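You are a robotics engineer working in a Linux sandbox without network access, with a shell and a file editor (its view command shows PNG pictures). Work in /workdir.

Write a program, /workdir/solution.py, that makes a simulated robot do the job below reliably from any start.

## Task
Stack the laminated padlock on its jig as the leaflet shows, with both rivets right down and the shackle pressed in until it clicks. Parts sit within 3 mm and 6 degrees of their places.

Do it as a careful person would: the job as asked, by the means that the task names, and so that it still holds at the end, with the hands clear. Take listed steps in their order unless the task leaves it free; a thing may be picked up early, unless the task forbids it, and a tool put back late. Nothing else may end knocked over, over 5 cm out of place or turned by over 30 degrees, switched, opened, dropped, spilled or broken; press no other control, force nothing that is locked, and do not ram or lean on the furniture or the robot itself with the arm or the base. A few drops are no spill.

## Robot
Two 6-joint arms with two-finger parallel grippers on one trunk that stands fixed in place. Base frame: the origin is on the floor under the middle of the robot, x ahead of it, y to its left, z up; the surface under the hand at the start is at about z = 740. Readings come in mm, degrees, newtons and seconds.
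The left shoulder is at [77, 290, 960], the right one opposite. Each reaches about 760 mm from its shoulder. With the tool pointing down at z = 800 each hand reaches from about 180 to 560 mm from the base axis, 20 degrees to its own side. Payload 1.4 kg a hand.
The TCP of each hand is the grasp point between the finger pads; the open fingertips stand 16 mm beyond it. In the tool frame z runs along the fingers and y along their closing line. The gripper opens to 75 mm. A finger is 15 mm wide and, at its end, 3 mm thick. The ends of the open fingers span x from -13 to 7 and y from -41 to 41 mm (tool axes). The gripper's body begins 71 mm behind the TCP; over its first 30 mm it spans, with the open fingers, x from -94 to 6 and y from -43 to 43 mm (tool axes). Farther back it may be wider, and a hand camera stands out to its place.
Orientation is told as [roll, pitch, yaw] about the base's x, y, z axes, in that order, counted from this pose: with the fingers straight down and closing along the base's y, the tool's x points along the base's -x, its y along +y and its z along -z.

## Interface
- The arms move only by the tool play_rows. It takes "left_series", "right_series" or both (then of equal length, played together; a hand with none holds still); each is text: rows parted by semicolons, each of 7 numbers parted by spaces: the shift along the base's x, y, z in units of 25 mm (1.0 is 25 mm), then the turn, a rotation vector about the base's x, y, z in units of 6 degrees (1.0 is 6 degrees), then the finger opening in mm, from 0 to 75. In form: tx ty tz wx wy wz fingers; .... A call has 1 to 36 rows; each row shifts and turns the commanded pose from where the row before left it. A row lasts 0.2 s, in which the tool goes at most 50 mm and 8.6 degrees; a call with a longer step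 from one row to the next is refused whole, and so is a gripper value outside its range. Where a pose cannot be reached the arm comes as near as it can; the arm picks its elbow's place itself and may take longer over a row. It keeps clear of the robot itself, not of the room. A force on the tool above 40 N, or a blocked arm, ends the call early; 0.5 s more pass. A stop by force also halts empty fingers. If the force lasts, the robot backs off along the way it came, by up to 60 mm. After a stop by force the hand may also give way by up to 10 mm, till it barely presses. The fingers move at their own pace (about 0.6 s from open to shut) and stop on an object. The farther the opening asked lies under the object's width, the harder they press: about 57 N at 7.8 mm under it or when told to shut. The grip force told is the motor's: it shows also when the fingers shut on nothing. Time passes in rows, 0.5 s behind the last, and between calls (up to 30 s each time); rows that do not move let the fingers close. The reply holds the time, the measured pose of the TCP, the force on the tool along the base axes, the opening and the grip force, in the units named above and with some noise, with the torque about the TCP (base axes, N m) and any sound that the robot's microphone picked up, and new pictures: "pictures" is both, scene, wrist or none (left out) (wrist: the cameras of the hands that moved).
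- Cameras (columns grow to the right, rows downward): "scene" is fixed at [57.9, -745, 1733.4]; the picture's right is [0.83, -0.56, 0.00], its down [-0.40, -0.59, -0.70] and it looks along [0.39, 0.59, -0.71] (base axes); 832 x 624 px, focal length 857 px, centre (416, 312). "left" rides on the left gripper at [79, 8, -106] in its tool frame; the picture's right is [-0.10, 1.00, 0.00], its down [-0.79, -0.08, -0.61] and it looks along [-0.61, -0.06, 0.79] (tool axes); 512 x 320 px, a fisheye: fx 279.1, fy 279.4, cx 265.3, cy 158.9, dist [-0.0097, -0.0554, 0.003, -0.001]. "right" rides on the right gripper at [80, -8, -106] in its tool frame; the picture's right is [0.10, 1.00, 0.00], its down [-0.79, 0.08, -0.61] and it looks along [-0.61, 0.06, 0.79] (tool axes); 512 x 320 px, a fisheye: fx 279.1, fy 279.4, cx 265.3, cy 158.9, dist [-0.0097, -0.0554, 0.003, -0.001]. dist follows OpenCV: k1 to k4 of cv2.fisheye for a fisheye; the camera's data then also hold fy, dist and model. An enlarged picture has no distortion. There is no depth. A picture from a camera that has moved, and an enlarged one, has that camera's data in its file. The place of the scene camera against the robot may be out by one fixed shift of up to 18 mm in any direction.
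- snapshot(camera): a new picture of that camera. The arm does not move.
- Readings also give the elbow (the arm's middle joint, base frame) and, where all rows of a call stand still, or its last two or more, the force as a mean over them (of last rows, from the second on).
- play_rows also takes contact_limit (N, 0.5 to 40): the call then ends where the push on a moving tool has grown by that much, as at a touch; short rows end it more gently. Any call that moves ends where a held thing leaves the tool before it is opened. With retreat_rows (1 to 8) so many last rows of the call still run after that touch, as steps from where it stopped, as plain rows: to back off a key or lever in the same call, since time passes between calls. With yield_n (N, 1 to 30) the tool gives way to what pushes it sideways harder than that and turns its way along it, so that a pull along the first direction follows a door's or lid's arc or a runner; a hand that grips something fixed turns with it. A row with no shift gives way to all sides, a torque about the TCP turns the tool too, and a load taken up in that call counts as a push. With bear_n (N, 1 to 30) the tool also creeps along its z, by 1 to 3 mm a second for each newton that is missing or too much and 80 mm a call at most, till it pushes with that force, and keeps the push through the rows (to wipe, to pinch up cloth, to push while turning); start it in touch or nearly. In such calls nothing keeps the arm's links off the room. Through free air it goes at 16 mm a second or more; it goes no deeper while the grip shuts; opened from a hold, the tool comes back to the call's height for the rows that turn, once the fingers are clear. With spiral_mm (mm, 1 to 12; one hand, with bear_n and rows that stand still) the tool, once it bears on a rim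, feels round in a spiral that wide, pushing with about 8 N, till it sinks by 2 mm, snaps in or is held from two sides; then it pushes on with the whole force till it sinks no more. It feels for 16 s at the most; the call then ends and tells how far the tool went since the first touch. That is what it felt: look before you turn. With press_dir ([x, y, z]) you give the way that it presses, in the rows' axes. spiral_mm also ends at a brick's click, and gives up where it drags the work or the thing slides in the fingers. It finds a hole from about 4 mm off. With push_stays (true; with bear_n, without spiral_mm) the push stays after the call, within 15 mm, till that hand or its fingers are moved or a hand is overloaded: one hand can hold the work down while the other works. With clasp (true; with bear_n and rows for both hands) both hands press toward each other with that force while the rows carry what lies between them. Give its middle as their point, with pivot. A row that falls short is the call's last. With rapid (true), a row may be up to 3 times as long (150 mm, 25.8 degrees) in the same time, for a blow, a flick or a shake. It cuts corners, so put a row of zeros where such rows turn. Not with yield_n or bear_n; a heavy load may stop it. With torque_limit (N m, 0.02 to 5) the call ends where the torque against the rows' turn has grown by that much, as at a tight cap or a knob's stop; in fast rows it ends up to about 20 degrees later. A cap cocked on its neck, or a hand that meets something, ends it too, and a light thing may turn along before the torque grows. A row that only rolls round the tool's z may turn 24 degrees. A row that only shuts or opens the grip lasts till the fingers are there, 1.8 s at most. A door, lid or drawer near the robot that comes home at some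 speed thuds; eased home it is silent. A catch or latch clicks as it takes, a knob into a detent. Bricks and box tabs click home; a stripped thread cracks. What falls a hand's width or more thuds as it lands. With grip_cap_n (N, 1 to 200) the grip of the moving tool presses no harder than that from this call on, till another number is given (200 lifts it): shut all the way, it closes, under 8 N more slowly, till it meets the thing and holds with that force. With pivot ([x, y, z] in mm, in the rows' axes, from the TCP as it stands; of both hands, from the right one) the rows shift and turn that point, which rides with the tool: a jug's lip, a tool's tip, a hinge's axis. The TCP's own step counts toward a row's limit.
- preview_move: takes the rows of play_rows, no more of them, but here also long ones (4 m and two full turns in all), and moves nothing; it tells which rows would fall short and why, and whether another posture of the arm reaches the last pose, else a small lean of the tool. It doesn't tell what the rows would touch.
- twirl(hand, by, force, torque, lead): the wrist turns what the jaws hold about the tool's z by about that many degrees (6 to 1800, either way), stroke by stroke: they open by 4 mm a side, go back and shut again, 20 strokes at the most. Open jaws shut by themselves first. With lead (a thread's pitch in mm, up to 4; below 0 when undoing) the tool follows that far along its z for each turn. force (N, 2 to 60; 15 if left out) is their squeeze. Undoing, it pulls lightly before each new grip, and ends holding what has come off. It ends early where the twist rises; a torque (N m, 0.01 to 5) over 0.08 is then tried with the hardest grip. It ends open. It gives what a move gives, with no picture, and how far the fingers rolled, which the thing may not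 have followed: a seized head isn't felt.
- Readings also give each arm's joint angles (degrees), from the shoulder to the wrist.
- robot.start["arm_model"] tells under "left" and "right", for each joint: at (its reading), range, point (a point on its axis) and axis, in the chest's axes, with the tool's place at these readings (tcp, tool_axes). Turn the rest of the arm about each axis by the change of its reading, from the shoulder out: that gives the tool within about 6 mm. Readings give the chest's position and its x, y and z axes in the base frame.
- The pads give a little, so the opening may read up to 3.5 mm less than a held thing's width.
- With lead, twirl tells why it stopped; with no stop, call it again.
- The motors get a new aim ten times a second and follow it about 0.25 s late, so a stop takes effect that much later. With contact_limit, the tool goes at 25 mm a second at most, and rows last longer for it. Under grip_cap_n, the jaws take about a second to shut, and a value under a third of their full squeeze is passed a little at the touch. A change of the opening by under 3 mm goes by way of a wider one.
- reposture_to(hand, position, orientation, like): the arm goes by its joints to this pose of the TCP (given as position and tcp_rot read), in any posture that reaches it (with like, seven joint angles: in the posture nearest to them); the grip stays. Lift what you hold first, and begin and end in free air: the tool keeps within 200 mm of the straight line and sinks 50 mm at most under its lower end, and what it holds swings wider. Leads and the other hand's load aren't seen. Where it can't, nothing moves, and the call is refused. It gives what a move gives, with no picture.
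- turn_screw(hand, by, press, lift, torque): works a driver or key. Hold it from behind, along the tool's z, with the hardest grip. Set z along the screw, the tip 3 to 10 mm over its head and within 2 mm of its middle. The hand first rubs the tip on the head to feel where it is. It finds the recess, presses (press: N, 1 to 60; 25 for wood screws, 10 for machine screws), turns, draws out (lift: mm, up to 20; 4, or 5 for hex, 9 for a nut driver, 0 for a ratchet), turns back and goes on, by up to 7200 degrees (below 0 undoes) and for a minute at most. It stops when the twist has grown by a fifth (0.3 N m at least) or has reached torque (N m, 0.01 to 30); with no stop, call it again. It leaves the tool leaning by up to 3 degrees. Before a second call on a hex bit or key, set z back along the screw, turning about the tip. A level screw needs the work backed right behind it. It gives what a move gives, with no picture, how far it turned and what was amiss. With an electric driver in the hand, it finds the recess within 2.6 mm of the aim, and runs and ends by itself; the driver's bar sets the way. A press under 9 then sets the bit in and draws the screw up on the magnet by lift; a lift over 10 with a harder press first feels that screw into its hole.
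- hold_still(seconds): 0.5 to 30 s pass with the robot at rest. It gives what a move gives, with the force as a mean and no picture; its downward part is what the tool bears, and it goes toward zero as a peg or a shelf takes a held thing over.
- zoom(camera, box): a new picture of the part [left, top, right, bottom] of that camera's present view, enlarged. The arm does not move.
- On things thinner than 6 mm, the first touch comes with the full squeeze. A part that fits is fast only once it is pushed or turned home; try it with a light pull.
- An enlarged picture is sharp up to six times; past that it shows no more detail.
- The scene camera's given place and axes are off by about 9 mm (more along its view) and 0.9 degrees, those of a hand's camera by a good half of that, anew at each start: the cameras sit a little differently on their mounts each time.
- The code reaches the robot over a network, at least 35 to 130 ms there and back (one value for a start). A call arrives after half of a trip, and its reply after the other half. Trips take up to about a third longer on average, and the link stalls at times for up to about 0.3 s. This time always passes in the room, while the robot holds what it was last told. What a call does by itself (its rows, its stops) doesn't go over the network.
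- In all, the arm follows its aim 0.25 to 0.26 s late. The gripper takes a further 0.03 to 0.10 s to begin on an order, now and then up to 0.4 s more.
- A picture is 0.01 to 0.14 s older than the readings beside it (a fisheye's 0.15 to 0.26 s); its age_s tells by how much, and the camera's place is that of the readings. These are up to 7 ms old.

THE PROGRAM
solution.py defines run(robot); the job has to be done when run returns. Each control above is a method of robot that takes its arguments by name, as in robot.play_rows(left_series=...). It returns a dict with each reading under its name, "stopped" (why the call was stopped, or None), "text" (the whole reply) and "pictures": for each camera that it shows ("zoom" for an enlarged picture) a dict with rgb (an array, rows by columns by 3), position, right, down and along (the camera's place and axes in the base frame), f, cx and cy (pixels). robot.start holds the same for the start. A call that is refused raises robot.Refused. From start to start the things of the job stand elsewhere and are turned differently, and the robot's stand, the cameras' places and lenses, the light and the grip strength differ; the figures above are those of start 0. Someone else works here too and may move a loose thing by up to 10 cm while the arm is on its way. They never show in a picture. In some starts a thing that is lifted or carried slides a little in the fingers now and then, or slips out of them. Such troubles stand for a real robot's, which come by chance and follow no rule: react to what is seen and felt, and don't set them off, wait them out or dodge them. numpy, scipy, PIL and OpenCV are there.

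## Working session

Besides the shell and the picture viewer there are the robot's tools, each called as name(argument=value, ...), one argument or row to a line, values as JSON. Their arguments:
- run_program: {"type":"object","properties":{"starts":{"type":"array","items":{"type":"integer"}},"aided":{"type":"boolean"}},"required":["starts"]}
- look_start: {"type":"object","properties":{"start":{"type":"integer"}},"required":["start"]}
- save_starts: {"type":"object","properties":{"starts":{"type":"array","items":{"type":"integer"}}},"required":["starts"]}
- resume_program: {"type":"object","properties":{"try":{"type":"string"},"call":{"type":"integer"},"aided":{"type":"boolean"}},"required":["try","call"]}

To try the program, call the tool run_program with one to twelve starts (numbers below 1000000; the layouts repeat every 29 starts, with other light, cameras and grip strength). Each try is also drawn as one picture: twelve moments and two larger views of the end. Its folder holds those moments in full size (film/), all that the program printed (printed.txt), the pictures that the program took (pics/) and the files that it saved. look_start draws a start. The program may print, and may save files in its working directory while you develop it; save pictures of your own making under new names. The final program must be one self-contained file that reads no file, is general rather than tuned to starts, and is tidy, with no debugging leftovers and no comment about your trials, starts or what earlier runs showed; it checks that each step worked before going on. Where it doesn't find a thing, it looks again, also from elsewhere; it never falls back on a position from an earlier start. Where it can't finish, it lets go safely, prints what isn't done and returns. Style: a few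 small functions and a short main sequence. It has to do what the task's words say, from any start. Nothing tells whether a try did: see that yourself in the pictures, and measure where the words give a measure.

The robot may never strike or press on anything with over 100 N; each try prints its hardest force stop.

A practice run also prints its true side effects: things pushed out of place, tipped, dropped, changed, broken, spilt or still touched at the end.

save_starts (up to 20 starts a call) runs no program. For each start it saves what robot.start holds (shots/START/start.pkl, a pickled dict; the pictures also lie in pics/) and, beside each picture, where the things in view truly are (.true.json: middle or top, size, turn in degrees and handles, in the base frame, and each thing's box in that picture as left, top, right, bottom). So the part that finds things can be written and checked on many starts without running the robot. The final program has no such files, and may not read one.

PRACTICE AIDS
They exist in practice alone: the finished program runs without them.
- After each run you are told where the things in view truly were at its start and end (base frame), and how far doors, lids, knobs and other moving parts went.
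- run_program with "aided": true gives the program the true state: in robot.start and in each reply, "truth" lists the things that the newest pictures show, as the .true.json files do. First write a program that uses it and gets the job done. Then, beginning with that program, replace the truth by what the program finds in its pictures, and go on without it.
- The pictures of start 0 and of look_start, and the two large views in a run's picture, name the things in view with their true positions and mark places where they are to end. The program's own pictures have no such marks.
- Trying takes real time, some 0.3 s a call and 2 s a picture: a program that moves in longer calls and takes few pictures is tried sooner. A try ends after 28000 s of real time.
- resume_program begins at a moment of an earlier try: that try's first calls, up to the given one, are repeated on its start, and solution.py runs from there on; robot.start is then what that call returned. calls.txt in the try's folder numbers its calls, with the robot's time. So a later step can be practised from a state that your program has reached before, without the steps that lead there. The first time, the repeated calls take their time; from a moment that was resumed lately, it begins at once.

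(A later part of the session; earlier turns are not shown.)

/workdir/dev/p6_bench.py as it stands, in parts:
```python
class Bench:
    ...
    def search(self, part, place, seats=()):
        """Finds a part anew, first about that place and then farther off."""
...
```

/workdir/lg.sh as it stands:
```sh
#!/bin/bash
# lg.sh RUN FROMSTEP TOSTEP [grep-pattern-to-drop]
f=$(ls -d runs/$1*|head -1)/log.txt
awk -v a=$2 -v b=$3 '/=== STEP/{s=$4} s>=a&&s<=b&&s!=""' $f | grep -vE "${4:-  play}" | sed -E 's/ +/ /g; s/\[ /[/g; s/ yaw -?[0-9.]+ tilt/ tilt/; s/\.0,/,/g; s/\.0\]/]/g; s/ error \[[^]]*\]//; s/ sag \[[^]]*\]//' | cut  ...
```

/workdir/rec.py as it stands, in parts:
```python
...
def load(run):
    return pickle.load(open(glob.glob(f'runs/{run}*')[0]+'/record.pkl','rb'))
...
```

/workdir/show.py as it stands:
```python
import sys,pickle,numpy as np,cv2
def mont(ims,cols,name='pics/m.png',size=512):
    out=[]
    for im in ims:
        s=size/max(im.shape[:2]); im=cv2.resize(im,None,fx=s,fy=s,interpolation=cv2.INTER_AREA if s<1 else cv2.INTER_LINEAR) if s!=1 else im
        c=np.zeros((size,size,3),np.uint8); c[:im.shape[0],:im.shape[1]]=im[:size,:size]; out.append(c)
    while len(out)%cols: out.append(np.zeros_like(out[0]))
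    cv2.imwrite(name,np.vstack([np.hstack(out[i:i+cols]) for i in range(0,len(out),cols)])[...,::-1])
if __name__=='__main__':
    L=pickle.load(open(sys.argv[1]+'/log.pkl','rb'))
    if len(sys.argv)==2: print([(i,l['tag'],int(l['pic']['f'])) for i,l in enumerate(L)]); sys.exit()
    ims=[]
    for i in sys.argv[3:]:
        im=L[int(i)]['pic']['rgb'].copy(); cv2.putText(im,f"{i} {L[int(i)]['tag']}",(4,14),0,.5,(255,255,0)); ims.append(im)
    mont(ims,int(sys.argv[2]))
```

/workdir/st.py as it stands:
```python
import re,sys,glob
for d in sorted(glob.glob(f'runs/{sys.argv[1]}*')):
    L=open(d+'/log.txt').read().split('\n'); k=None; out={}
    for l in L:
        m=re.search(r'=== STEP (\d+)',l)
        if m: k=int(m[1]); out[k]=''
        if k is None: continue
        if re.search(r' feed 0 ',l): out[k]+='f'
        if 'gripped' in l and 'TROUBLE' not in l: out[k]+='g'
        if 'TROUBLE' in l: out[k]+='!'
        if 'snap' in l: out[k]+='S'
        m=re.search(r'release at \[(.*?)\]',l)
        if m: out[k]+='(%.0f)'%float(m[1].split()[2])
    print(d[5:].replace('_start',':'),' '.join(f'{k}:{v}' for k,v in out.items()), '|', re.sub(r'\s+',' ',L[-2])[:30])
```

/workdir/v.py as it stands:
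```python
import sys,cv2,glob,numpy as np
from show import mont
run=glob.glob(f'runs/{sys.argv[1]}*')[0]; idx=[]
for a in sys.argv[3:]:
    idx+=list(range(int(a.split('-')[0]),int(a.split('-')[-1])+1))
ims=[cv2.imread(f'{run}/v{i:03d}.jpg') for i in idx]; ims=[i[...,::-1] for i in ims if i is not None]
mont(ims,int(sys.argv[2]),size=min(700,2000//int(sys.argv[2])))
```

run_program(
  starts=[13,23,25,26,27,28,0,1,2,4,5,7],
  aided=true,
)

```text
start 13: the program ran to its end; ended at 824 s after 836 calls; force stops 0; side effects: none; picture: runs/022_start13/film.png
truly, at the start (base frame, mm): keyhole plate middle [465.0, 83.0, 760.0], turned -91.0 degrees; core plate middle [462.0, 166.0, 760.0], turned -90.0 degrees; core plate middle [587.0, 72.0, 760.0], turned -89.0 degrees; core plate middle [525.0, 160.0, 760.0], turned -93.0 degrees; latch plate middle [590.0, 166.0, 760.0], turned -90.0 degrees; shackle plate middle [526.0, 70.0, 760.0], turned -90.0 degrees; lock cylinder middle [491.0, -164.0, 758.0], turned -68.0 degrees; locking bar middle [514.0, -217.0, 750.0], turned -93.0 degrees; rivet middle [476.0, -255.0, 765.0], turned -90.0 degrees; rivet middle [524.0, -255.0, 765.0], turned -90.0 degrees; shackle middle [562.0, -184.0, 780.0], turned -90.0 degrees; lock case middle [458.0, -384.0, 761.0], turned -86.0 degrees; dead bolt middle [536.0, -374.0, 757.0], turned -90.0 degrees; cover plate middle [608.0, -384.0, 759.0], turned -90.0 degrees; bolt keep middle [536.0, -458.0, 758.0], turned -90.0 degrees
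truly, at the end (base frame, mm): keyhole plate middle [506.0, -47.0, 758.0], turned -90.0 degrees; core plate middle [506.0, -48.0, 773.0], turned -90.0 degrees; core plate middle [506.0, -48.0, 768.0], turned -90.0 degrees; core plate middle [506.0, -47.0, 763.0], turned -90.0 degrees; latch plate middle [506.0, -48.0, 778.0], turned -90.0 degrees; shackle plate middle [506.0, -48.0, 784.0], turned -90.0 degrees; lock cylinder middle [506.0, -47.0, 771.0], turned -76.0 degrees; locking bar middle [506.0, -47.0, 778.0], turned -90.0 degrees; rivet middle [496.0, -22.0, 773.0], turned -90.0 degrees; rivet middle [515.0, -73.0, 773.0], turned -89.0 degrees; shackle middle [506.0, -48.0, 793.0], turned -90.0 degrees; lock case middle [458.0, -384.0, 761.0], turned -86.0 degrees; dead bolt middle [536.0, -374.0, 757.0], turned -90.0 degrees; bolt keep middle [536.0, -458.0, 758.0], turned -90.0 degrees; cover plate middle [608.0, -384.0, 759.0], turned -90.0 degrees

start 23: the program ran to its end; ended at 676 s after 562 calls; force stops 0; side effects: none; picture: runs/022_start23/film.png
truly, at the start (base frame, mm): keyhole plate middle [465.0, 83.0, 760.0], turned -91.0 degrees; core plate middle [462.0, 166.0, 760.0], turned -90.0 degrees; core plate middle [590.0, 73.0, 760.0], turned -87.0 degrees; core plate middle [523.0, 162.0, 760.0], turned -88.0 degrees; latch plate middle [590.0, 166.0, 760.0], turned -90.0 degrees; shackle plate middle [525.0, 68.0, 760.0], turned -86.0 degrees; lock cylinder middle [527.0, -170.0, 758.0], turned -98.0 degrees; locking bar middle [557.0, -235.0, 750.0], turned -86.0 degrees; rivet middle [476.0, -255.0, 765.0], turned -90.0 degrees; rivet middle [524.0, -255.0, 765.0], turned -90.0 degrees; shackle middle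 [562.0, -184.0, 780.0], turned -90.0 degrees; lock case middle [458.0, -384.0, 761.0], turned -86.0 degrees; dead bolt middle [536.0, -374.0, 757.0], turned -90.0 degrees
truly, at the end (base frame, mm): keyhole plate middle [506.0, -47.0, 758.0], turned -90.0 degrees; core plate middle [506.0, -47.0, 763.0], turned -90.0 degrees; core plate middle [506.0, -47.0, 773.0], turned -90.0 degrees; core plate middle [506.0, -47.0, 768.0], turned -90.0 degrees; latch plate middle [506.0, -47.0, 778.0], turned -90.0 degrees; shackle plate middle [506.0, -47.0, 784.0], turned -90.0 degrees; lock cylinder middle [506.0, -47.0, 771.0], turned -98.0 degrees; locking bar middle [506.0, -48.0, 778.0], turned -90.0 degrees; rivet middle [497.0, -22.0, 773.0], turned -91.0 degrees; rivet middle [515.0, -72.0, 773.0], turned -90.0 degrees; shackle middle [506.0, -48.0, 793.0], turned -90.0 degrees; lock case middle [458.0, -384.0, 761.0], turned -86.0 degrees; dead bolt middle [536.0, -374.0, 757.0], turned -90.0 degrees; bolt keep middle [536.0, -458.0, 758.0], turned -90.0 degrees; cover plate middle [608.0, -384.0, 759.0], turned -90.0 degrees; white lever middle [466.0, -723.0, 759.0], turned -90.0 degrees
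Trying again: the left arm was stopped (stopped in row 9 (left hand): the held thing left the tool; the commanded pose is now the measured one).

start 25: the program ran to its end; ended at 725 s after 699 calls; force stops 0; side effects: none; picture: runs/022_start25/film.png
truly, at the start (base frame, mm): keyhole plate middle [462.0, 70.0, 760.0], turned -90.0 degrees; core plate middle [462.0, 166.0, 760.0], turned -90.0 degrees; core plate middle [590.0, 70.0, 760.0], turned -90.0 degrees; core plate middle [526.0, 166.0, 760.0], turned -90.0 degrees; latch plate middle [588.0, 169.0, 760.0], turned -87.0 degrees; shackle plate middle [524.0, 80.0, 760.0], turned -84.0 degrees; lock cylinder middle [509.0, -172.0, 758.0], turned -91.0 degrees; locking bar middle [476.0, -207.0, 760.0], turned -90.0 degrees; rivet middle [476.0, -255.0, 765.0], turned -90.0 degrees; rivet middle [524.0, -255.0, 765.0], turned -90.0 degrees; shackle middle [562.0, -184.0, 780.0], turned -90.0 degrees; lock case middle [458.0, -384.0, 761.0], turned -86.0 degrees; dead bolt middle [536.0, -374.0, 757.0], turned -90.0 degrees; bolt keep middle [536.0, -458.0, 758.0], turned -90.0 degrees; cover plate middle [608.0, -384.0, 759.0], turned -90.0 degrees
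truly, at the end (base frame, mm): keyhole plate middle [506.0, -47.0, 758.0], turned -90.0 degrees; core plate middle [506.0, -47.0, 763.0], turned -90.0 degrees; core plate middle [506.0, -47.0, 773.0], turned -90.0 degrees; core plate middle [506.0, -47.0, 768.0], turned -90.0 degrees; latch plate middle [506.0, -47.0, 778.0], turned -90.0 degrees; shackle plate middle [506.0, -48.0, 784.0], turned -90.0 degrees; lock cylinder middle [506.0, -47.0, 771.0], turned -90.0 degrees; locking bar middle [506.0, -47.0, 778.0], turned -90.0 degrees; rivet middle [496.0, -23.0, 773.0], turned -92.0 degrees; rivet middle [515.0, -73.0, 773.0], turned -89.0 degrees; shackle middle [506.0, -48.0, 793.0], turned -90.0 degrees; lock case middle [458.0, -384.0, 761.0], turned -86.0 degrees; dead bolt middle [536.0, -374.0, 757.0], turned -90.0 degrees; bolt keep middle [536.0, -458.0, 758.0], turned -90.0 degrees; cover plate middle [608.0, -384.0, 759.0], turned -90.0 degrees

start 26: the program ran to its end; ended at 566 s after 504 calls; force stops 0; side effects: none; picture: runs/022_start26/film.png
truly, at the start (base frame, mm): keyhole plate middle [462.0, 70.0, 760.0], turned -90.0 degrees; core plate middle [462.0, 166.0, 760.0], turned -90.0 degrees; core plate middle [590.0, 70.0, 760.0], turned -90.0 degrees; core plate middle [530.0, 170.0, 760.0], turned -92.0 degrees; latch plate middle [590.0, 166.0, 760.0], turned -90.0 degrees; shackle plate middle [529.0, 75.0, 760.0], turned -95.0 degrees; lock cylinder middle [513.0, -164.0, 758.0], turned -83.0 degrees; locking bar middle [489.0, -209.0, 750.0], turned -94.0 degrees; rivet middle [476.0, -255.0, 765.0], turned -90.0 degrees; rivet middle [524.0, -255.0, 765.0], turned -90.0 degrees; shackle middle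 [562.0, -184.0, 780.0], turned -90.0 degrees; lock case middle [458.0, -384.0, 761.0], turned -86.0 degrees; dead bolt middle [536.0, -374.0, 757.0], turned -90.0 degrees; bolt keep middle [536.0, -458.0, 758.0], turned -90.0 degrees; cover plate middle [608.0, -384.0, 759.0], turned -90.0 degrees
truly, at the end (base frame, mm): keyhole plate middle [506.0, -47.0, 758.0], turned -90.0 degrees; core plate middle [506.0, -47.0, 768.0], turned -90.0 degrees; core plate middle [506.0, -47.0, 773.0], turned -90.0 degrees; core plate middle [506.0, -47.0, 763.0], turned -90.0 degrees; latch plate middle [506.0, -47.0, 778.0], turned -90.0 degrees; shackle plate middle [506.0, -47.0, 784.0], turned -90.0 degrees; locking bar middle [506.0, -47.0, 778.0], turned -89.0 degrees; rivet middle [496.0, -22.0, 773.0], turned -90.0 degrees; rivet middle [516.0, -72.0, 773.0], turned -92.0 degrees; shackle middle [506.0, -47.0, 793.0], turned -90.0 degrees; lock case middle [458.0, -384.0, 761.0], turned -86.0 degrees; dead bolt middle [536.0, -374.0, 757.0], turned -90.0 degrees; bolt keep middle [536.0, -458.0, 758.0], turned -90.0 degrees; cover plate middle [608.0, -384.0, 759.0], turned -90.0 degrees

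start 27: the program ran to its end; ended at 561 s after 506 calls; force stops 0; side effects: none; picture: runs/022_start27/film.png
truly, at the start (base frame, mm): keyhole plate middle [465.0, 70.0, 760.0], turned -97.0 degrees; core plate middle [462.0, 166.0, 760.0], turned -90.0 degrees; core plate middle [590.0, 70.0, 760.0], turned -90.0 degrees; core plate middle [527.0, 164.0, 760.0], turned -92.0 degrees; latch plate middle [590.0, 166.0, 760.0], turned -90.0 degrees; shackle plate middle [526.0, 70.0, 760.0], turned -90.0 degrees; lock cylinder middle [519.0, -176.0, 758.0], turned -112.0 degrees; locking bar middle [522.0, -220.0, 750.0], turned -112.0 degrees; rivet middle [476.0, -255.0, 765.0], turned -90.0 degrees; rivet middle [524.0, -255.0, 765.0], turned -90.0 degrees; shackle middle [562.0, -184.0, 780.0], turned -90.0 degrees; lock case middle [458.0, -384.0, 761.0], turned -86.0 degrees; dead bolt middle [536.0, -374.0, 757.0], turned -90.0 degrees
truly, at the end (base frame, mm): keyhole plate middle [506.0, -47.0, 758.0], turned -90.0 degrees; core plate middle [506.0, -47.0, 773.0], turned -90.0 degrees; core plate middle [506.0, -47.0, 768.0], turned -90.0 degrees; core plate middle [506.0, -47.0, 763.0], turned -90.0 degrees; latch plate middle [506.0, -47.0, 778.0], turned -90.0 degrees; shackle plate middle [506.0, -47.0, 784.0], turned -90.0 degrees; lock cylinder middle [506.0, -47.0, 771.0], turned -116.0 degrees; locking bar middle [506.0, -47.0, 778.0], turned -91.0 degrees; rivet middle [497.0, -22.0, 773.0], turned -90.0 degrees; rivet middle [516.0, -72.0, 773.0], turned -91.0 degrees; shackle middle [506.0, -48.0, 793.0], turned -91.0 degrees; lock case middle [458.0, -384.0, 761.0], turned -86.0 degrees; dead bolt middle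 [536.0, -374.0, 757.0], turned -90.0 degrees; bolt keep middle [536.0, -458.0, 758.0], turned -90.0 degrees; cover plate middle [608.0, -384.0, 759.0], turned -90.0 degrees

start 28: the program ran to its end; ended at 633 s after 593 calls; force stops 0; side effects: none; picture: runs/022_start28/film.png
truly, at the start (base frame, mm): keyhole plate middle [462.0, 68.0, 760.0], turned -91.0 degrees; core plate middle [462.0, 166.0, 760.0], turned -90.0 degrees; core plate middle [590.0, 70.0, 760.0], turned -90.0 degrees; core plate middle [526.0, 166.0, 760.0], turned -90.0 degrees; latch plate middle [589.0, 166.0, 760.0], turned -90.0 degrees; shackle plate middle [526.0, 70.0, 760.0], turned -90.0 degrees; lock cylinder middle [523.0, -178.0, 758.0], turned -71.0 degrees; locking bar middle [488.0, -174.0, 750.0], turned -88.0 degrees; rivet middle [476.0, -255.0, 765.0], turned -90.0 degrees; rivet middle [524.0, -255.0, 765.0], turned -90.0 degrees; shackle middle [562.0, -184.0, 780.0], turned -90.0 degrees; lock case middle [458.0, -384.0, 761.0], turned -86.0 degrees; dead bolt middle [536.0, -374.0, 757.0], turned -90.0 degrees
truly, at the end (base frame, mm): keyhole plate middle [506.0, -47.0, 758.0], turned -90.0 degrees; core plate middle [506.0, -47.0, 763.0], turned -90.0 degrees; core plate middle [506.0, -47.0, 773.0], turned -90.0 degrees; core plate middle [506.0, -47.0, 768.0], turned -90.0 degrees; latch plate middle [506.0, -47.0, 778.0], turned -90.0 degrees; shackle plate middle [506.0, -48.0, 784.0], turned -90.0 degrees; locking bar middle [505.0, -47.0, 778.0], turned -90.0 degrees; rivet middle [496.0, -22.0, 773.0], turned -90.0 degrees; rivet middle [515.0, -72.0, 773.0], turned -88.0 degrees; shackle middle [506.0, -48.0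, 793.0], turned -90.0 degrees; lock case middle [458.0, -384.0, 761.0], turned -86.0 degrees; dead bolt middle [536.0, -374.0, 757.0], turned -90.0 degrees; bolt keep middle [536.0, -458.0, 758.0], turned -90.0 degrees; cover plate middle [608.0, -384.0, 759.0], turned -90.0 degrees

start 0: the program ran to its end; ended at 470 s after 417 calls; force stops 0; side effects: none; picture: runs/022_start0/film.png
truly, at the start (base frame, mm): keyhole plate middle [462.0, 70.0, 760.0], turned -90.0 degrees; core plate middle [462.0, 166.0, 760.0], turned -90.0 degrees; core plate middle [590.0, 70.0, 760.0], turned -90.0 degrees; core plate middle [526.0, 166.0, 760.0], turned -90.0 degrees; latch plate middle [590.0, 166.0, 760.0], turned -90.0 degrees; shackle plate middle [526.0, 70.0, 760.0], turned -90.0 degrees; lock cylinder middle [521.0, -189.0, 758.0], turned -115.0 degrees; locking bar middle [478.0, -208.0, 760.0], turned -86.0 degrees; rivet middle [476.0, -255.0, 765.0], turned -90.0 degrees; rivet middle [524.0, -255.0, 765.0], turned -90.0 degrees; shackle middle [562.0, -184.0, 780.0], turned -90.0 degrees; lock case middle [458.0, -384.0, 761.0], turned -86.0 degrees; dead bolt middle [536.0, -374.0, 757.0], turned -90.0 degrees; cover plate middle [608.0, -384.0, 759.0], turned -90.0 degrees; bolt keep middle [536.0, -458.0, 758.0], turned -90.0 degrees
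truly, at the end (base frame, mm): keyhole plate middle [506.0, -47.0, 758.0], turned -90.0 degrees; core plate middle [506.0, -47.0, 763.0], turned -90.0 degrees; core plate middle [506.0, -47.0, 773.0], turned -90.0 degrees; core plate middle [506.0, -47.0, 768.0], turned -90.0 degrees; latch plate middle [506.0, -47.0, 778.0], turned -90.0 degrees; shackle plate middle [506.0, -47.0, 784.0], turned -90.0 degrees; lock cylinder middle [506.0, -47.0, 771.0], turned -115.0 degrees; locking bar middle [505.0, -47.0, 778.0], turned -90.0 degrees; rivet middle [497.0, -22.0, 773.0], turned -91.0 degrees; rivet middle [516.0, -72.0, 773.0], turned -90.0 degrees; shackle middle [506.0, -47.0, 793.0], turned -90.0 degrees; lock case middle [458.0, -384.0, 761.0], turned -86.0 degrees; dead bolt middle [536.0, -374.0, 757.0], turned -90.0 degrees; bolt keep middle [536.0, -458.0, 758.0], turned -90.0 degrees; cover plate middle [608.0, -384.0, 759.0], turned -90.0 degrees

start 1: the program ran to its end; ended at 406 s after 310 calls; force stops 0; side effects: none; picture: runs/022_start1/film.png
truly, at the start (base frame, mm): keyhole plate middle [462.0, 70.0, 760.0], turned -90.0 degrees; core plate middle [465.0, 165.0, 760.0], turned -93.0 degrees; core plate middle [588.0, 75.0, 760.0], turned -86.0 degrees; core plate middle [526.0, 166.0, 760.0], turned -90.0 degrees; latch plate middle [590.0, 166.0, 760.0], turned -90.0 degrees; shackle plate middle [525.0, 64.0, 760.0], turned -89.0 degrees; lock cylinder middle [510.0, -208.0, 758.0], turned -99.0 degrees; locking bar middle [513.0, -165.0, 750.0], turned -88.0 degrees; rivet middle [476.0, -255.0, 765.0], turned -90.0 degrees; rivet middle [524.0, -255.0, 765.0], turned -90.0 degrees; shackle middle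 [562.0, -184.0, 780.0], turned -90.0 degrees; lock case middle [458.0, -384.0, 761.0], turned -86.0 degrees; dead bolt middle [536.0, -374.0, 757.0], turned -90.0 degrees; cover plate middle [608.0, -384.0, 759.0], turned -90.0 degrees; bolt keep middle [536.0, -458.0, 758.0], turned -90.0 degrees
truly, at the end (base frame, mm): keyhole plate middle [506.0, -47.0, 758.0], turned -90.0 degrees; core plate middle [506.0, -47.0, 763.0], turned -90.0 degrees; core plate middle [560.0, 15.0, 755.0], turned -72.0 degrees; core plate middle [506.0, -47.0, 768.0], turned -90.0 degrees; latch plate middle [590.0, 166.0, 760.0], turned -90.0 degrees; shackle plate middle [525.0, 64.0, 760.0], turned -89.0 degrees; lock cylinder middle [506.0, -47.0, 771.0], turned -103.0 degrees; locking bar middle [513.0, -165.0, 750.0], turned -88.0 degrees; rivet middle [476.0, -255.0, 765.0], turned -90.0 degrees; rivet middle [524.0, -255.0, 765.0], turned -90.0 degrees; shackle middle [562.0, -184.0, 780.0], turned -90.0 degrees; lock case middle [458.0, -384.0, 761.0], turned -86.0 degrees; dead bolt middle [536.0, -374.0, 757.0], turned -90.0 degrees; bolt keep middle [536.0, -458.0, 758.0], turned -90.0 degrees; cover plate middle [608.0, -384.0, 759.0], turned -90.0 degrees; padlock leaflet middle [741.0, -89.0, 873.0], turned -93.0 degrees
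Trying again: the left arm was stopped (stopped in row 12 (left hand): the held thing left the tool; the commanded pose is now the measured one).
Trying again: the core plate is not seen where it was.
Trying again: the core plate cannot be gripped where it is.
Trying again: the core plate cannot be gripped where it is.
Trying again: the core plate cannot be gripped where it is.
Trying again: the core plate cannot be gripped where it is.
Trying again: the core plate cannot be gripped where it is.
Trying again: the core plate cannot be gripped where it is.
Trying again: the core plate cannot be gripped where it is.
Trying again: the core plate cannot be gripped where it is.
Trying again: the core plate cannot be gripped where it is.
Trying again: the core plate cannot be gripped where it is.
Stopped: the core plate could not be fitted. Not fitted: core plate, latch plate, locking bar, shackle plate, rivet, rivet, shackle

start 2: the program ran to its end; ended at 565 s after 500 calls; force stops 0; side effects: none; picture: runs/022_start2/film.png
truly, at the start (base frame, mm): keyhole plate middle [462.0, 70.0, 760.0], turned -90.0 degrees; core plate middle [462.0, 163.0, 760.0], turned -88.0 degrees; core plate middle [591.0, 84.0, 760.0], turned -89.0 degrees; core plate middle [526.0, 166.0, 760.0], turned -90.0 degrees; latch plate middle [591.0, 169.0, 760.0], turned -93.0 degrees; shackle plate middle [523.0, 64.0, 760.0], turned -91.0 degrees; lock cylinder middle [518.0, -169.0, 758.0], turned -87.0 degrees; locking bar middle [492.0, -205.0, 750.0], turned -82.0 degrees; rivet middle [476.0, -255.0, 765.0], turned -90.0 degrees; rivet middle [524.0, -255.0, 765.0], turned -90.0 degrees; shackle middle [562.0, -184.0, 780.0], turned -90.0 degrees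; lock case middle [458.0, -384.0, 761.0], turned -86.0 degrees; dead bolt middle [536.0, -374.0, 757.0], turned -90.0 degrees
truly, at the end (base frame, mm): keyhole plate middle [506.0, -47.0, 758.0], turned -90.0 degrees; core plate middle [506.0, -47.0, 763.0], turned -90.0 degrees; core plate middle [506.0, -47.0, 768.0], turned -90.0 degrees; core plate middle [506.0, -47.0, 773.0], turned -90.0 degrees; latch plate middle [506.0, -47.0, 778.0], turned -90.0 degrees; shackle plate middle [506.0, -48.0, 784.0], turned -90.0 degrees; locking bar middle [505.0, -47.0, 778.0], turned -91.0 degrees; rivet middle [496.0, -23.0, 773.0], turned -91.0 degrees; rivet middle [515.0, -73.0, 773.0], turned -89.0 degrees; shackle middle [506.0, -48.0, 793.0], turned -90.0 degrees; lock case middle [458.0, -384.0, 761.0], turned -86.0 degrees; dead bolt middle [536.0, -374.0, 757.0], turned -90.0 degrees; bolt keep middle [536.0, -458.0, 758.0], turned -90.0 degrees; cover plate middle [608.0, -384.0, 759.0], turned -90.0 degrees

start 4: the program ran to its end; ended at 521 s after 463 calls; force stops 0; side effects: none; picture: runs/022_start4/film.png
truly, at the start (base frame, mm): keyhole plate middle [462.0, 70.0, 760.0], turned -90.0 degrees; core plate middle [462.0, 166.0, 760.0], turned -90.0 degrees; core plate middle [590.0, 70.0, 760.0], turned -90.0 degrees; core plate middle [526.0, 166.0, 760.0], turned -90.0 degrees; latch plate middle [590.0, 166.0, 760.0], turned -90.0 degrees; shackle plate middle [528.0, 64.0, 760.0], turned -86.0 degrees; lock cylinder middle [509.0, -170.0, 758.0], turned -71.0 degrees; locking bar middle [505.0, -223.0, 750.0], turned -86.0 degrees; rivet middle [476.0, -255.0, 765.0], turned -90.0 degrees; rivet middle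 [524.0, -255.0, 765.0], turned -90.0 degrees; shackle middle [562.0, -184.0, 780.0], turned -90.0 degrees; lock case middle [458.0, -384.0, 761.0], turned -86.0 degrees; dead bolt middle [536.0, -374.0, 757.0], turned -90.0 degrees
truly, at the end (base frame, mm): keyhole plate middle [506.0, -47.0, 758.0], turned -90.0 degrees; core plate middle [506.0, -48.0, 763.0], turned -90.0 degrees; core plate middle [506.0, -48.0, 768.0], turned -90.0 degrees; core plate middle [506.0, -48.0, 773.0], turned -90.0 degrees; latch plate middle [506.0, -47.0, 778.0], turned -90.0 degrees; shackle plate middle [506.0, -47.0, 784.0], turned -90.0 degrees; lock cylinder middle [506.0, -48.0, 771.0], turned -74.0 degrees; locking bar middle [506.0, -47.0, 778.0], turned -90.0 degrees; rivet middle [497.0, -22.0, 773.0], turned -92.0 degrees; rivet middle [515.0, -73.0, 773.0], turned -89.0 degrees; shackle middle [506.0, -48.0, 793.0], turned -90.0 degrees; lock case middle [458.0, -384.0, 761.0], turned -86.0 degrees; dead bolt middle [536.0, -374.0, 757.0], turned -90.0 degrees; bolt keep middle [536.0, -458.0, 758.0], turned -90.0 degrees; cover plate middle [608.0, -384.0, 759.0], turned -90.0 degrees

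start 5: the program ran to its end; ended at 631 s after 584 calls; force stops 0; side effects: none; picture: runs/022_start5/film.png
truly, at the start (base frame, mm): keyhole plate middle [462.0, 70.0, 760.0], turned -90.0 degrees; core plate middle [461.0, 156.0, 760.0], turned -87.0 degrees; core plate middle [590.0, 70.0, 760.0], turned -90.0 degrees; core plate middle [526.0, 166.0, 760.0], turned -90.0 degrees; latch plate middle [590.0, 166.0, 760.0], turned -90.0 degrees; shackle plate middle [528.0, 66.0, 760.0], turned -94.0 degrees; lock cylinder middle [488.0, -161.0, 758.0], turned -97.0 degrees; locking bar middle [513.0, -203.0, 750.0], turned -61.0 degrees; rivet middle [476.0, -255.0, 765.0], turned -90.0 degrees; rivet middle [524.0, -255.0, 765.0], turned -90.0 degrees; shackle middle [562.0, -184.0, 780.0], turned -90.0 degrees; lock case middle [458.0, -384.0, 761.0], turned -86.0 degrees; dead bolt middle [536.0, -374.0, 757.0], turned -90.0 degrees
truly, at the end (base frame, mm): keyhole plate middle [506.0, -47.0, 758.0], turned -90.0 degrees; core plate middle [506.0, -47.0, 763.0], turned -90.0 degrees; core plate middle [506.0, -47.0, 773.0], turned -90.0 degrees; core plate middle [506.0, -47.0, 768.0], turned -90.0 degrees; latch plate middle [506.0, -47.0, 778.0], turned -90.0 degrees; shackle plate middle [506.0, -48.0, 784.0], turned -90.0 degrees; rivet middle [497.0, -22.0, 773.0], turned -89.0 degrees; rivet middle [515.0, -72.0, 773.0], turned -90.0 degrees; shackle middle [506.0, -48.0, 793.0], turned -89.0 degrees; lock case middle [458.0, -384.0, 761.0], turned -86.0 degrees; dead bolt middle [536.0, -374.0, 757.0], turned -90.0 degrees; bolt keep middle [536.0, -458.0, 758.0], turned -90.0 degrees; cover plate middle [608.0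, -384.0, 759.0], turned -90.0 degrees

start 7: the program ran to its end; ended at 551 s after 458 calls; force stops 0; side effects: none; picture: runs/022_start7/film.png
truly, at the start (base frame, mm): keyhole plate middle [462.0, 81.0, 760.0], turned -94.0 degrees; core plate middle [462.0, 166.0, 760.0], turned -90.0 degrees; core plate middle [587.0, 79.0, 760.0], turned -90.0 degrees; core plate middle [523.0, 165.0, 760.0], turned -90.0 degrees; latch plate middle [590.0, 166.0, 760.0], turned -90.0 degrees; shackle plate middle [526.0, 70.0, 760.0], turned -90.0 degrees; lock cylinder middle [517.0, -212.0, 758.0], turned -68.0 degrees; locking bar middle [564.0, -245.0, 750.0], turned -125.0 degrees; rivet middle [476.0, -255.0, 765.0], turned -90.0 degrees; rivet middle [524.0, -255.0, 765.0], turned -90.0 degrees; shackle middle [562.0, -184.0, 780.0], turned -90.0 degrees; lock case middle [458.0, -384.0, 761.0], turned -86.0 degrees; dead bolt middle [536.0, -374.0, 757.0], turned -90.0 degrees
truly, at the end (base frame, mm): keyhole plate middle [506.0, -47.0, 758.0], turned -90.0 degrees; core plate middle [506.0, -47.0, 768.0], turned -90.0 degrees; core plate middle [506.0, -47.0, 763.0], turned -90.0 degrees; core plate middle [506.0, -47.0, 773.0], turned -90.0 degrees; latch plate middle [506.0, -47.0, 778.0], turned -90.0 degrees; shackle plate middle [506.0, -47.0, 784.0], turned -90.0 degrees; lock cylinder middle [506.0, -47.0, 771.0], turned -61.0 degrees; rivet middle [497.0, -22.0, 773.0], turned -91.0 degrees; rivet middle [516.0, -72.0, 773.0], turned -90.0 degrees; shackle middle [506.0, -48.0, 793.0], turned -90.0 degrees; lock case middle [458.0, -384.0, 761.0], turned -86.0 degrees; dead bolt middle [536.0, -374.0, 757.0],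 turned -90.0 degrees; bolt keep middle [536.0, -458.0, 758.0], turned -90.0 degrees; cover plate middle [608.0, -384.0, 759.0], turned -90.0 degrees
Trying again: the lock cylinder is not seen where it was.
```

```bash
cd /workdir; python st.py 022; ./lg.sh 022_start1/ 4 4 '  play| settle| locate|overlook|feed' | head -50; ls runs | grep 022
```

```text
022:0 0:gf(-1) 1:gf(-0) 2:gf(1) 3:gf(3) 4:gf(2) 5:gf(-1) 6:gf(1) 7:gf(1) 8:gf(2) 9:gf(2) 10:gf(1)S | [417] END cpu 70
022:1 0:gf(2) 1:gf(2) 2:gf(-1) 3:gf(3) 4:g!!!!!!!!!!!! | [310] END cpu 107
022:13 0:gf(1) 1:gf(4) 2:gf(1) 3:gf(3) 4:gf(3) 5:gf(3) 6:gffffffff(1) 7:gfffff(3) 8:gf(3) 9:gf(3) 10:gf(0)S | [836] END cpu 123
022:2 0:gf(2) 1:gf(2) 2:gf(0) 3:gf(1) 4:gff(1) 5:gf(4) 6:gf(2) 7:gf(3) 8:gff(3) 9:gf(1) 10:gfS(0) | [500] END cpu 74
022:23 0:gf(1) 1:gf(1) 2:gf(0) 3:g!ggf(1) 4:gf(2) 5:gf(1) 6:gf(2) 7:gf(1) 8:gf(2) 9:gf(0) 10:gf(1)S | [562] END cpu 91
022:25 0:gf(4) 1:gf(3) 2:gf(1) 3:gf(3) 4:gf(3) 5:gff(4) 6:gffffff(3) 7:gf(1) 8:gf(2) 9:gf(2) 10:gffS(0) | [699] END cpu 97
022:26 0:gf(1) 1:gf(0) 2:gf(-1) 3:gf(2) 4:gf(1) 5:gf(1) 6:gf(2) 7:gff(0) 8:gf(2) 9:gf(2) 10:gf(1)S | [504] END cpu 78
022:27 0:gf(1) 1:gf(1) 2:gf(1) 3:gff(0) 4:gf(-0) 5:gf(1) 6:gff(1) 7:gf(-1) 8:gf(2) 9:gf(3) 10:gf(0)S | [506] END cpu 78
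022:28 0:gf(4) 1:gf(3) 2:gf(-1) 3:gf(6) 4:gff(6) 5:gf(4) 6:gff(2) 7:gff(5) 8:gf(2) 9:gf(3) 10:gf(2)S | [593] END cpu 81
022:4 0:gf(3) 1:gf(2) 2:gf(1) 3:gf(3) 4:gf(2) 5:gff(3) 6:gf(1) 7:gf(3) 8:gf(1) 9:gf(3) 10:gf(1)S | [463] END cpu 75
022:5 0:gf(-1) 1:gf(1) 2:gf(0) 3:gff(1) 4:gf(2) 5:gf(1) 6:gf(1) 7:gfffff(2) 8:gf(3) 9:gf(3) 10:gf(1)S | [584] END cpu 99
022:7 0:gf(1) 1:gf(2) 2:!gf(1) 3:gff(2) 4:gf(3) 5:gf(3) 6:gf(2) 7:gf(4) 8:gf(2) 9:gf(3) 10:gf(-0)S | [458] END cpu 80
022_start0
022_start1
022_start13
022_start2
022_start23
022_start25
022_start26
022_start27
022_start28
022_start4
022_start5
022_start7awk: fatal: cannot open file `runs/022_start1/calls.txt/log.txt' for reading: Not a directory
```

```bash
cd /workdir && sed -i 's#ls -d runs/$1\*|head -1#ls -d runs/$1 runs/$1* 2>/dev/null|head -1#' lg.sh; ./lg.sh 022_start1 4 4 '  play| settle| locate|overlook|feed' | head -50
```

```text
[185] === STEP 4 cpu 54 t 223.8 180.2
[185] plan core plate left direct cost 1.1 own lean 30 tool [30.00 -0.00 2.19] open 75.0 foot -1.0
[188] refit core plate 0.86 [0.04 0.01 -0.02 0.03 0.03 0.04] 0.86 [0.11 0.00 -0.08 0.09 0.02 0.13]
[188] PIC 71 core plate at [79.10 121.39 7.27 0.03 0.03 3.73] TRUE [588, 75, 760] tilt 0 z [758, 763]
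[190] refit core plate 0.86 [0.01 0.02 -0.00 0.02 -0.01 0.03] 0.86 [0.01 0.01 -0.00 0.05 -0.01 0.06]
[190] PIC 72 core plate at [79.10 121.41 7.27 0.05 0.02 3.76] TRUE [588, 75, 760] tilt 0 z [758, 763]
[195] refit core plate 0.85 [0.00 -0.00 0.00 -0.01 -0.03 0.01] 0.85 [0.01 -0.00 -0.00 -0.02 -0.04 -0.01]
[195] PIC 73 core plate at [79.11 121.41 7.27 0.04 -0.00 3.76] TRUE [588, 75, 760] tilt 0 z [758, 763]
[197] refit core plate 0.85 [0.01 0.00 -0.00 -0.00 -0.02 -0.00] 0.85 [0.02 0.00 -0.01 -0.01 -0.03 -0.02]
[197] PIC 74 core plate at [79.12 121.41 7.27 0.04 -0.02 3.76] TRUE [588, 75, 760] tilt 0 z [758, 763]
[199] gripped 63.4 [-0.20 -0.33 -0.23 0.11 0.88 -0.02]
[200] TROUBLE the left arm was stopped (stopped in row 12 (left hand): the held thing left the tool; the commanded pose is now the measured one)
[206] sightings [([674, -111, 744], 0.18), ([680, 67, 744], 0.18), ([690, -92, 744], 0.16), ([571, -13, 744], 0.27), ([667, 51, 744], 0.28), ([696, 51, 744], 0.16)]
[207] scrutinise core plate 0.21 [667.71 51.38 744.00] borne 0.71 [647.71 49.72 755.00] 42 free 0.71 [665.86 52.54 738.61] 42
[207] PIC 76 core plate 0.67 [647.71 49.72 755.00] tilt 42 TRUE [560, 15, 755] tilt 23 z [739, 770]
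[207] plan core plate left rough cost 15.6 own lean 82 tool [40.00 1.24 -1.89] open 75.0 foot -0.5
[210] refit core plate 0.27 [2.00 0.49 0.04 0.01 0.00 -0.25] 0.27 [1.21 0.38 0.24 -0.52 -0.83 -1.02]
[210] PIC 78 core plate at [137.74 126.21 2.56 1.33 42.37 0.08] TRUE [560, 15, 755] tilt 23 z [739, 770]
[210] TROUBLE the core plate is not seen where it was
[216] sightings [([657, -80, 744], 0.27), ([806, -21, 744], 0.18), ([797, 67, 744], 0.12), ([802, -61, 744], 0.21), ([662, -21, 744], 0.26), ([810, 44, 744], 0.13)]
[217] scrutinise core plate 0.25 [656.87 -86.30 744.01] borne 0.30 [656.81 -85.48 750.52] 23 free 0.31 [659.68 -86.97 747.59] 23
[217] PIC 80 core plate 0.26 [656.81 -85.48 750.52] tilt 23 TRUE [560, 15, 755] tilt 23 z [739, 770]
[218] scrutinise core plate 0.20 [662.18 -21.07 744.00] borne 0.53 [641.62 -11.53 756.97] 42 free 0.53 [660.16 -16.87 739.11] 42
[218] PIC 81 core plate 0.49 [641.62 -11.53 756.97] tilt 42 TRUE [560, 15, 755] tilt 23 z [739, 770]
[219] scrutinise core plate 0.20 [805.29 -63.45 744.01] borne 0.76 [805.05 -61.06 753.71] 31 free 0.76 [808.07 -61.74 751.85] 31
[219] PIC 82 core plate 0.72 [805.05 -61.06 753.71] tilt 31 TRUE [560, 15, 755] tilt 23 z [739, 770]
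[219] TROUBLE the core plate cannot be gripped where it is
[225] sightings [([955, 57, 744], 0.34), ([698, -109, 744], 0.11), ([949, -169, 744], 0.09), ([675, 36, 744], 0.17), ([703, 39, 744], 0.19), ([961, 51, 744], 0.3)]
[226] scrutinise core plate 0.24 [953.51 57.47 744.01] borne 0.35 [931.31 47.24 758.03] 26 free 0.34 [955.02 49.30 746.59] 25
[226] PIC 84 core plate 0.31 [931.31 47.24 758.03] tilt 26 TRUE [560, 15, 755] tilt 23 z [739, 770]
[227] scrutinise core plate 0.23 [959.22 50.16 743.99] borne 0.35 [957.92 45.83 761.15] 35 free 0.36 [964.20 46.21 758.34] 35
[227] PIC 85 core plate 0.31 [957.92 45.83 761.15] tilt 35 TRUE [560, 15, 755] tilt 23 z [739, 770]
[228] scrutinise core plate 0.18 [709.77 37.30 744.01] borne 0.33 [707.40 36.76 757.21] 27 free 0.32 [712.19 37.17 753.51] 26
[228] PIC 86 core plate 0.29 [707.40 36.76 757.21] tilt 27 TRUE [560, 15, 755] tilt 23 z [739, 770]
[230] sightings [([966, -185, 744], 0.01), ([949, -205, 744], 0.06), ([967, 25, 744], 0.14), ([961, 44, 744], 0.18), ([682, 4, 744], 0.11), ([965, -141, 744], 0.08)]
[231] scrutinise core plate 0.16 [961.38 45.44 744.00] borne 0.28 [912.64 38.98 760.77] 34 free 0.31 [959.85 45.25 739.06] 34
[231] PIC 88 core plate 0.24 [912.64 38.98 760.77] tilt 34 TRUE [560, 15, 755] tilt 23 z [739, 770]
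[233] sightings [([966, -188, 744], 0.05), ([964, 33, 744], 0.14), ([801, 76, 744], 0.04), ([854, 80, 744], 0.04), ([948, 39, 744], 0.04), ([674, -99, 744], 0.16)]
[234] scrutinise core plate 0.17 [671.20 -97.11 743.99] borne 0.26 [669.08 -87.55 756.17] 41 free 0.34 [680.32 -88.75 746.30] 40
[234] PIC 90 core plate 0.22 [669.08 -87.55 756.17] tilt 41 TRUE [560, 15, 755] tilt 23 z [739, 770]
[236] sightings [([1145, -25, 744], 0.25), ([1129, 64, 744], 0.04), ([1144, 39, 744], 0.14), ([1145, -193, 744], 0.23), ([847, -18, 744], 0.12), ([858, -145, 744], 0.09)]
[237] scrutinise core plate 0.28 [1152.00 -18.31 744.03] borne 0.59 [1147.12 -16.30 751.15] 26 free 0.59 [1153.63 -16.78 748.77] 26
[237] PIC 92 core plate 0.55 [1147.12 -16.30 751.15] tilt 26 TRUE [560, 15, 755] tilt 23 z [739, 770]
[238] scrutinise core plate 0.25 [1144.46 -193.18 744.01] borne 0.81 [1143.83 -192.36 750.00] 20 free 0.81 [1144.54 -192.50 749.75] 20
[238] PIC 93 core plate 0.77 [1143.83 -192.36 750.00] tilt 20 TRUE [560, 15, 755] tilt 23 z [739, 770]
[238] TROUBLE the core plate cannot be gripped where it is
[245] sightings [([1053, -214, 744], 0.08), ([1164, -223, 744], 0.1), ([1035, -157, 744], 0.0), ([1188, -209, 744], 0.35), ([1168, -130, 744], 0.06), ([1183, -143, 744], 
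[246] scrutinise core plate 0.35 [1188.27 -209.49 744.03] borne 0.49 [1186.19 -210.36 752.98] 30 free 0.49 [1192.41 -210.22 750.74] 30
[246] PIC 95 core plate 0.45 [1186.19 -210.36 752.98] tilt 30 TRUE [560, 15, 755] tilt 23 z [739, 770]
[247] scrutinise core plate 0.34 [1191.46 -145.57 744.04] borne 0.47 [1177.72 -150.09 756.79] 25 free 0.46 [1191.43 -149.29 752.10] 25
```

```bash
cd /workdir && python v.py 022_start1 3 75-78 81-82
```

```text
(no output)
```

View /workdir/pics/m.png

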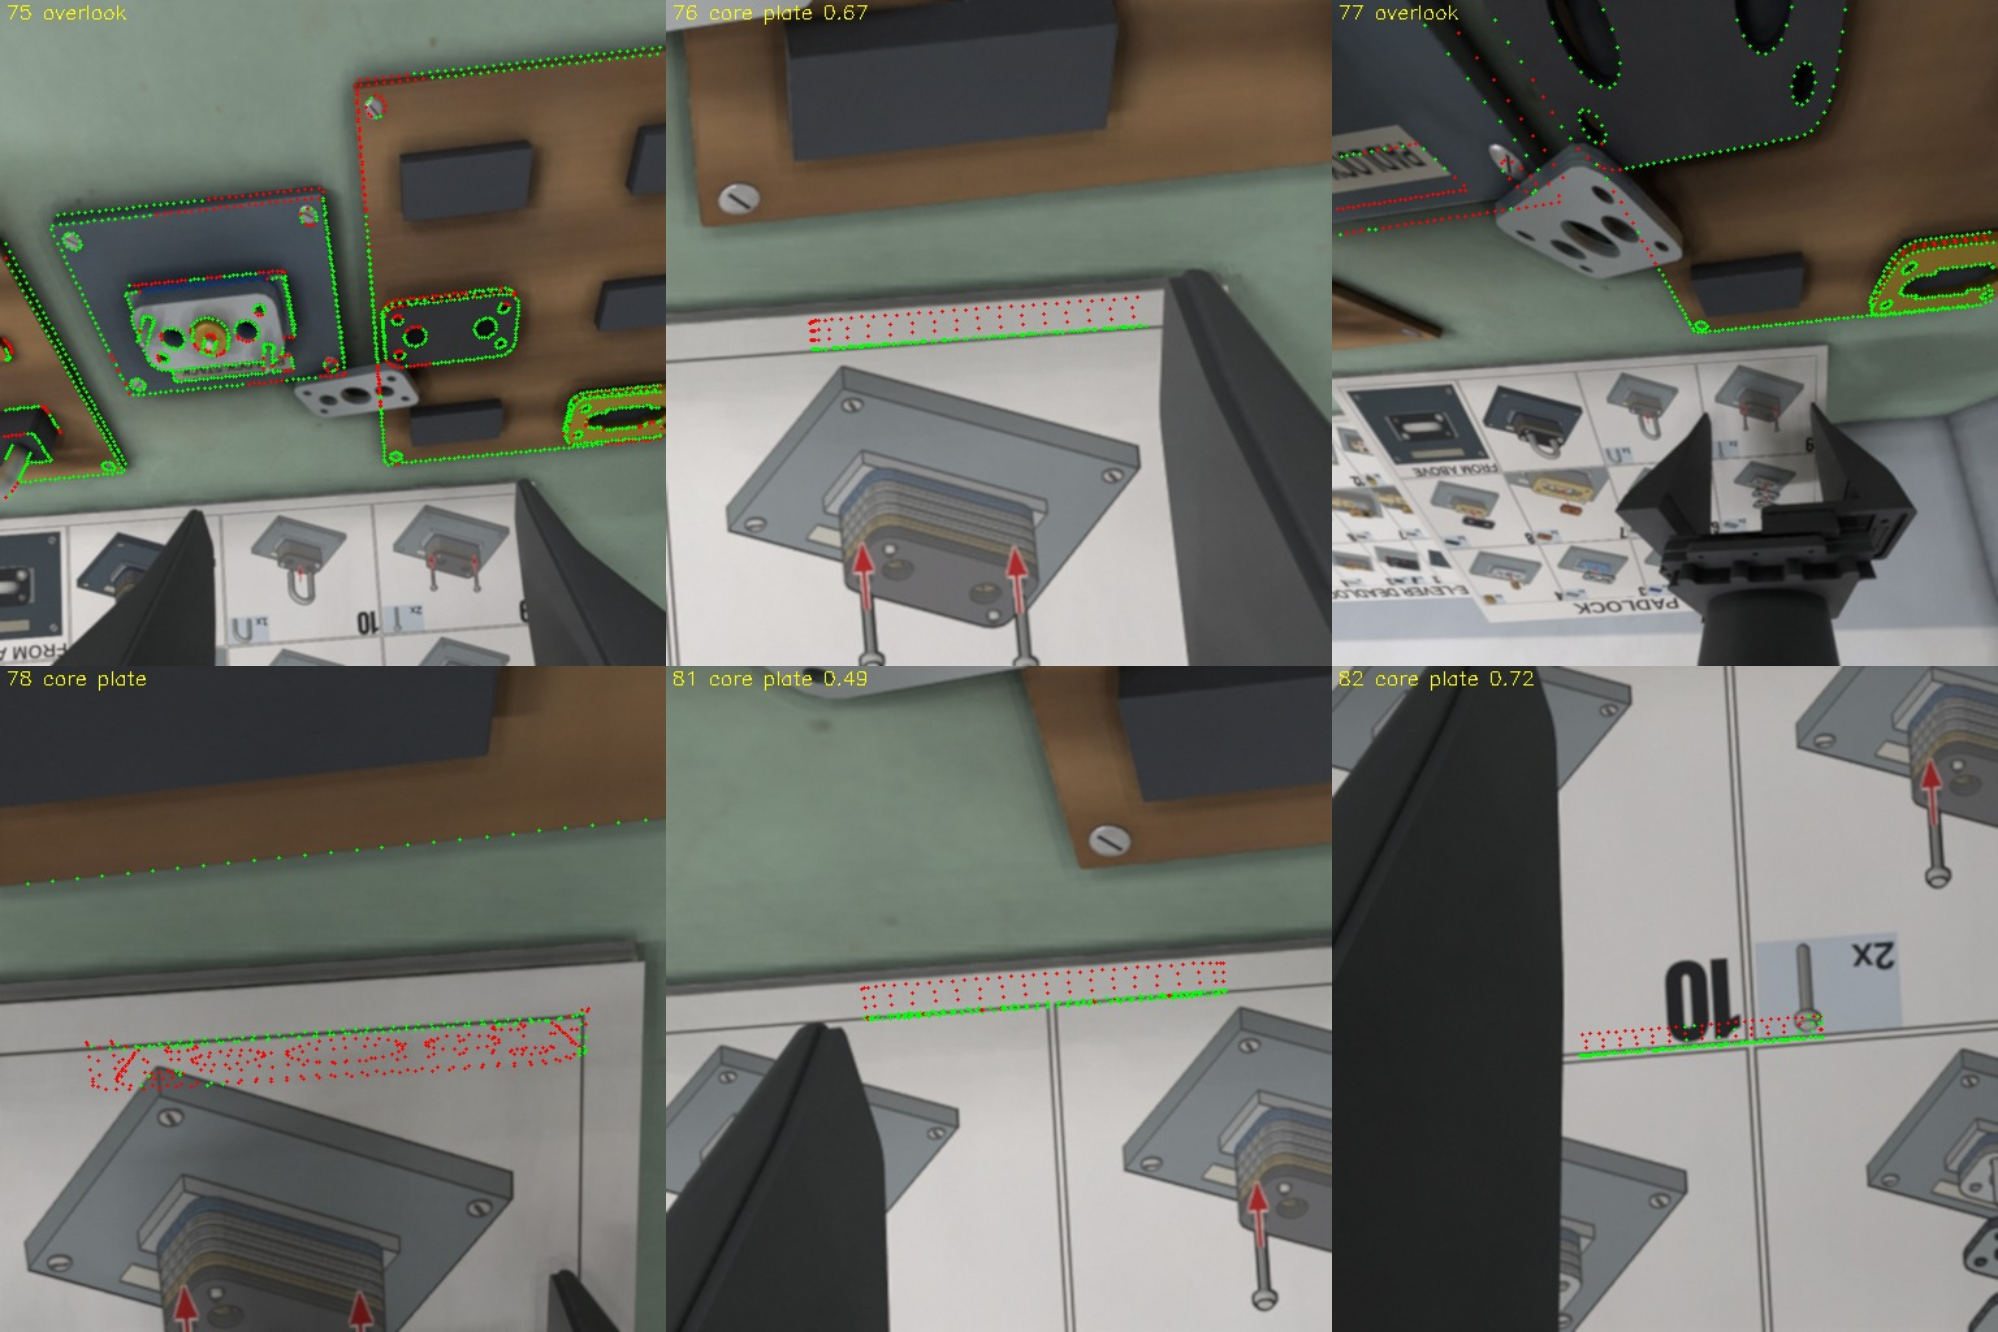

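```bash
cd /workdir && cat > sl2.py <<'E'
import pickle,glob,numpy as np,re
n=0
for d in sorted(glob.glob('runs/0*')):
    try: R,st=pickle.load(open(d+'/record.pkl','rb'))
    except Exception: continue
    n+=1
    for i,(name,k,r) in enumerate(R):
        s=r.get('stopped') or ''
        if 'left the tool' in s:
            side='left' if 'left hand' in s else 'right'
            j=max(q for q in range(i) if R[q][0]=='play_rows' and R[q][2][side+'_opening']<70 and R[q-1][2][side+'_opening']>R[q][2][side+'_opening']+3)
            print(d[5:],i,i-j,'open',R[j][2][side+'_opening'],'from',np.round(R[j][2][side+'_position']),'at',np.round(r[side+'_position']),'dt %.1f'%(r['t']-R[j][2]['t']),re.search(r'row \d+',s)[0],len(k[side+'_series'].split(';')))
print(n)
E
python sl2.py
```

```text
Traceback (most recent call last):
  File "/workdir/sl2.py", line 11, in <module>
    j=max(q for q in range(i) if R[q][0]=='play_rows' and R[q][2][side+'_opening']<70 and R[q-1][2][side+'_opening']>R[q][2][side+'_opening']+3)
  File "/workdir/sl2.py", line 11, in <genexpr>
    j=max(q for q in range(i) if R[q][0]=='play_rows' and R[q][2][side+'_opening']<70 and R[q-1][2][side+'_opening']>R[q][2][side+'_opening']+3)
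                                                                                          ~~~~~~~~~^^^^^^^^^^^^^^^^^
KeyError: 'right_opening'
```

```bash
cd /workdir && cat > sl2.py <<'E'
import pickle,glob,numpy as np,re
n=0
for d in sorted(glob.glob('runs/0*')):
    try: R,st=pickle.load(open(d+'/record.pkl','rb'))
    except Exception: continue
    n+=1; R=[r for r in R if r[0]=='play_rows']
    for i,(name,k,r) in enumerate(R):
        s=r.get('stopped') or ''
        if 'left the tool' in s:
            side='left' if 'left hand' in s else 'right'
            js=[q for q in range(i) if R[q][2][side+'_opening']<70 and R[q-1][2][side+'_opening']>R[q][2][side+'_opening']+3]
            j=js[-1] if js else 0
            print(d[5:],i,i-j,'open',R[j][2][side+'_opening'],'from',np.round(R[j][2][side+'_position']),'at',np.round(r[side+'_position']),'dt %.1f'%(r['t']-R[j][2]['t']),re.search(r'row \d+',s)[0],len(k[side+'_series'].split(';')))
print(n)
E
python sl2.py
```

```text
019_start13 96 1 open 14.3 from [ 489. -158.  775.] at [500. -47. 854.] dt 2.6 row 11 12
020_start18 108 1 open 62.9 from [462. 148. 781.] at [482.  48. 839.] dt 2.4 row 9 13
020_start23 227 1 open 6.9 from [ 475. -256.  790.] at [ 485. -152.  877.] dt 2.6 row 10 17
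020_start25 40 1 open 63.3 from [588.  74. 769.] at [543.   6. 822.] dt 2.1 row 8 10
022_start1 126 1 open 63.4 from [583.  69. 781.] at [499. -50. 838.] dt 3.0 row 12 12
022_start23 98 1 open 63.1 from [520. 163. 768.] at [512.  69. 805.] dt 2.4 row 9 15
42
```

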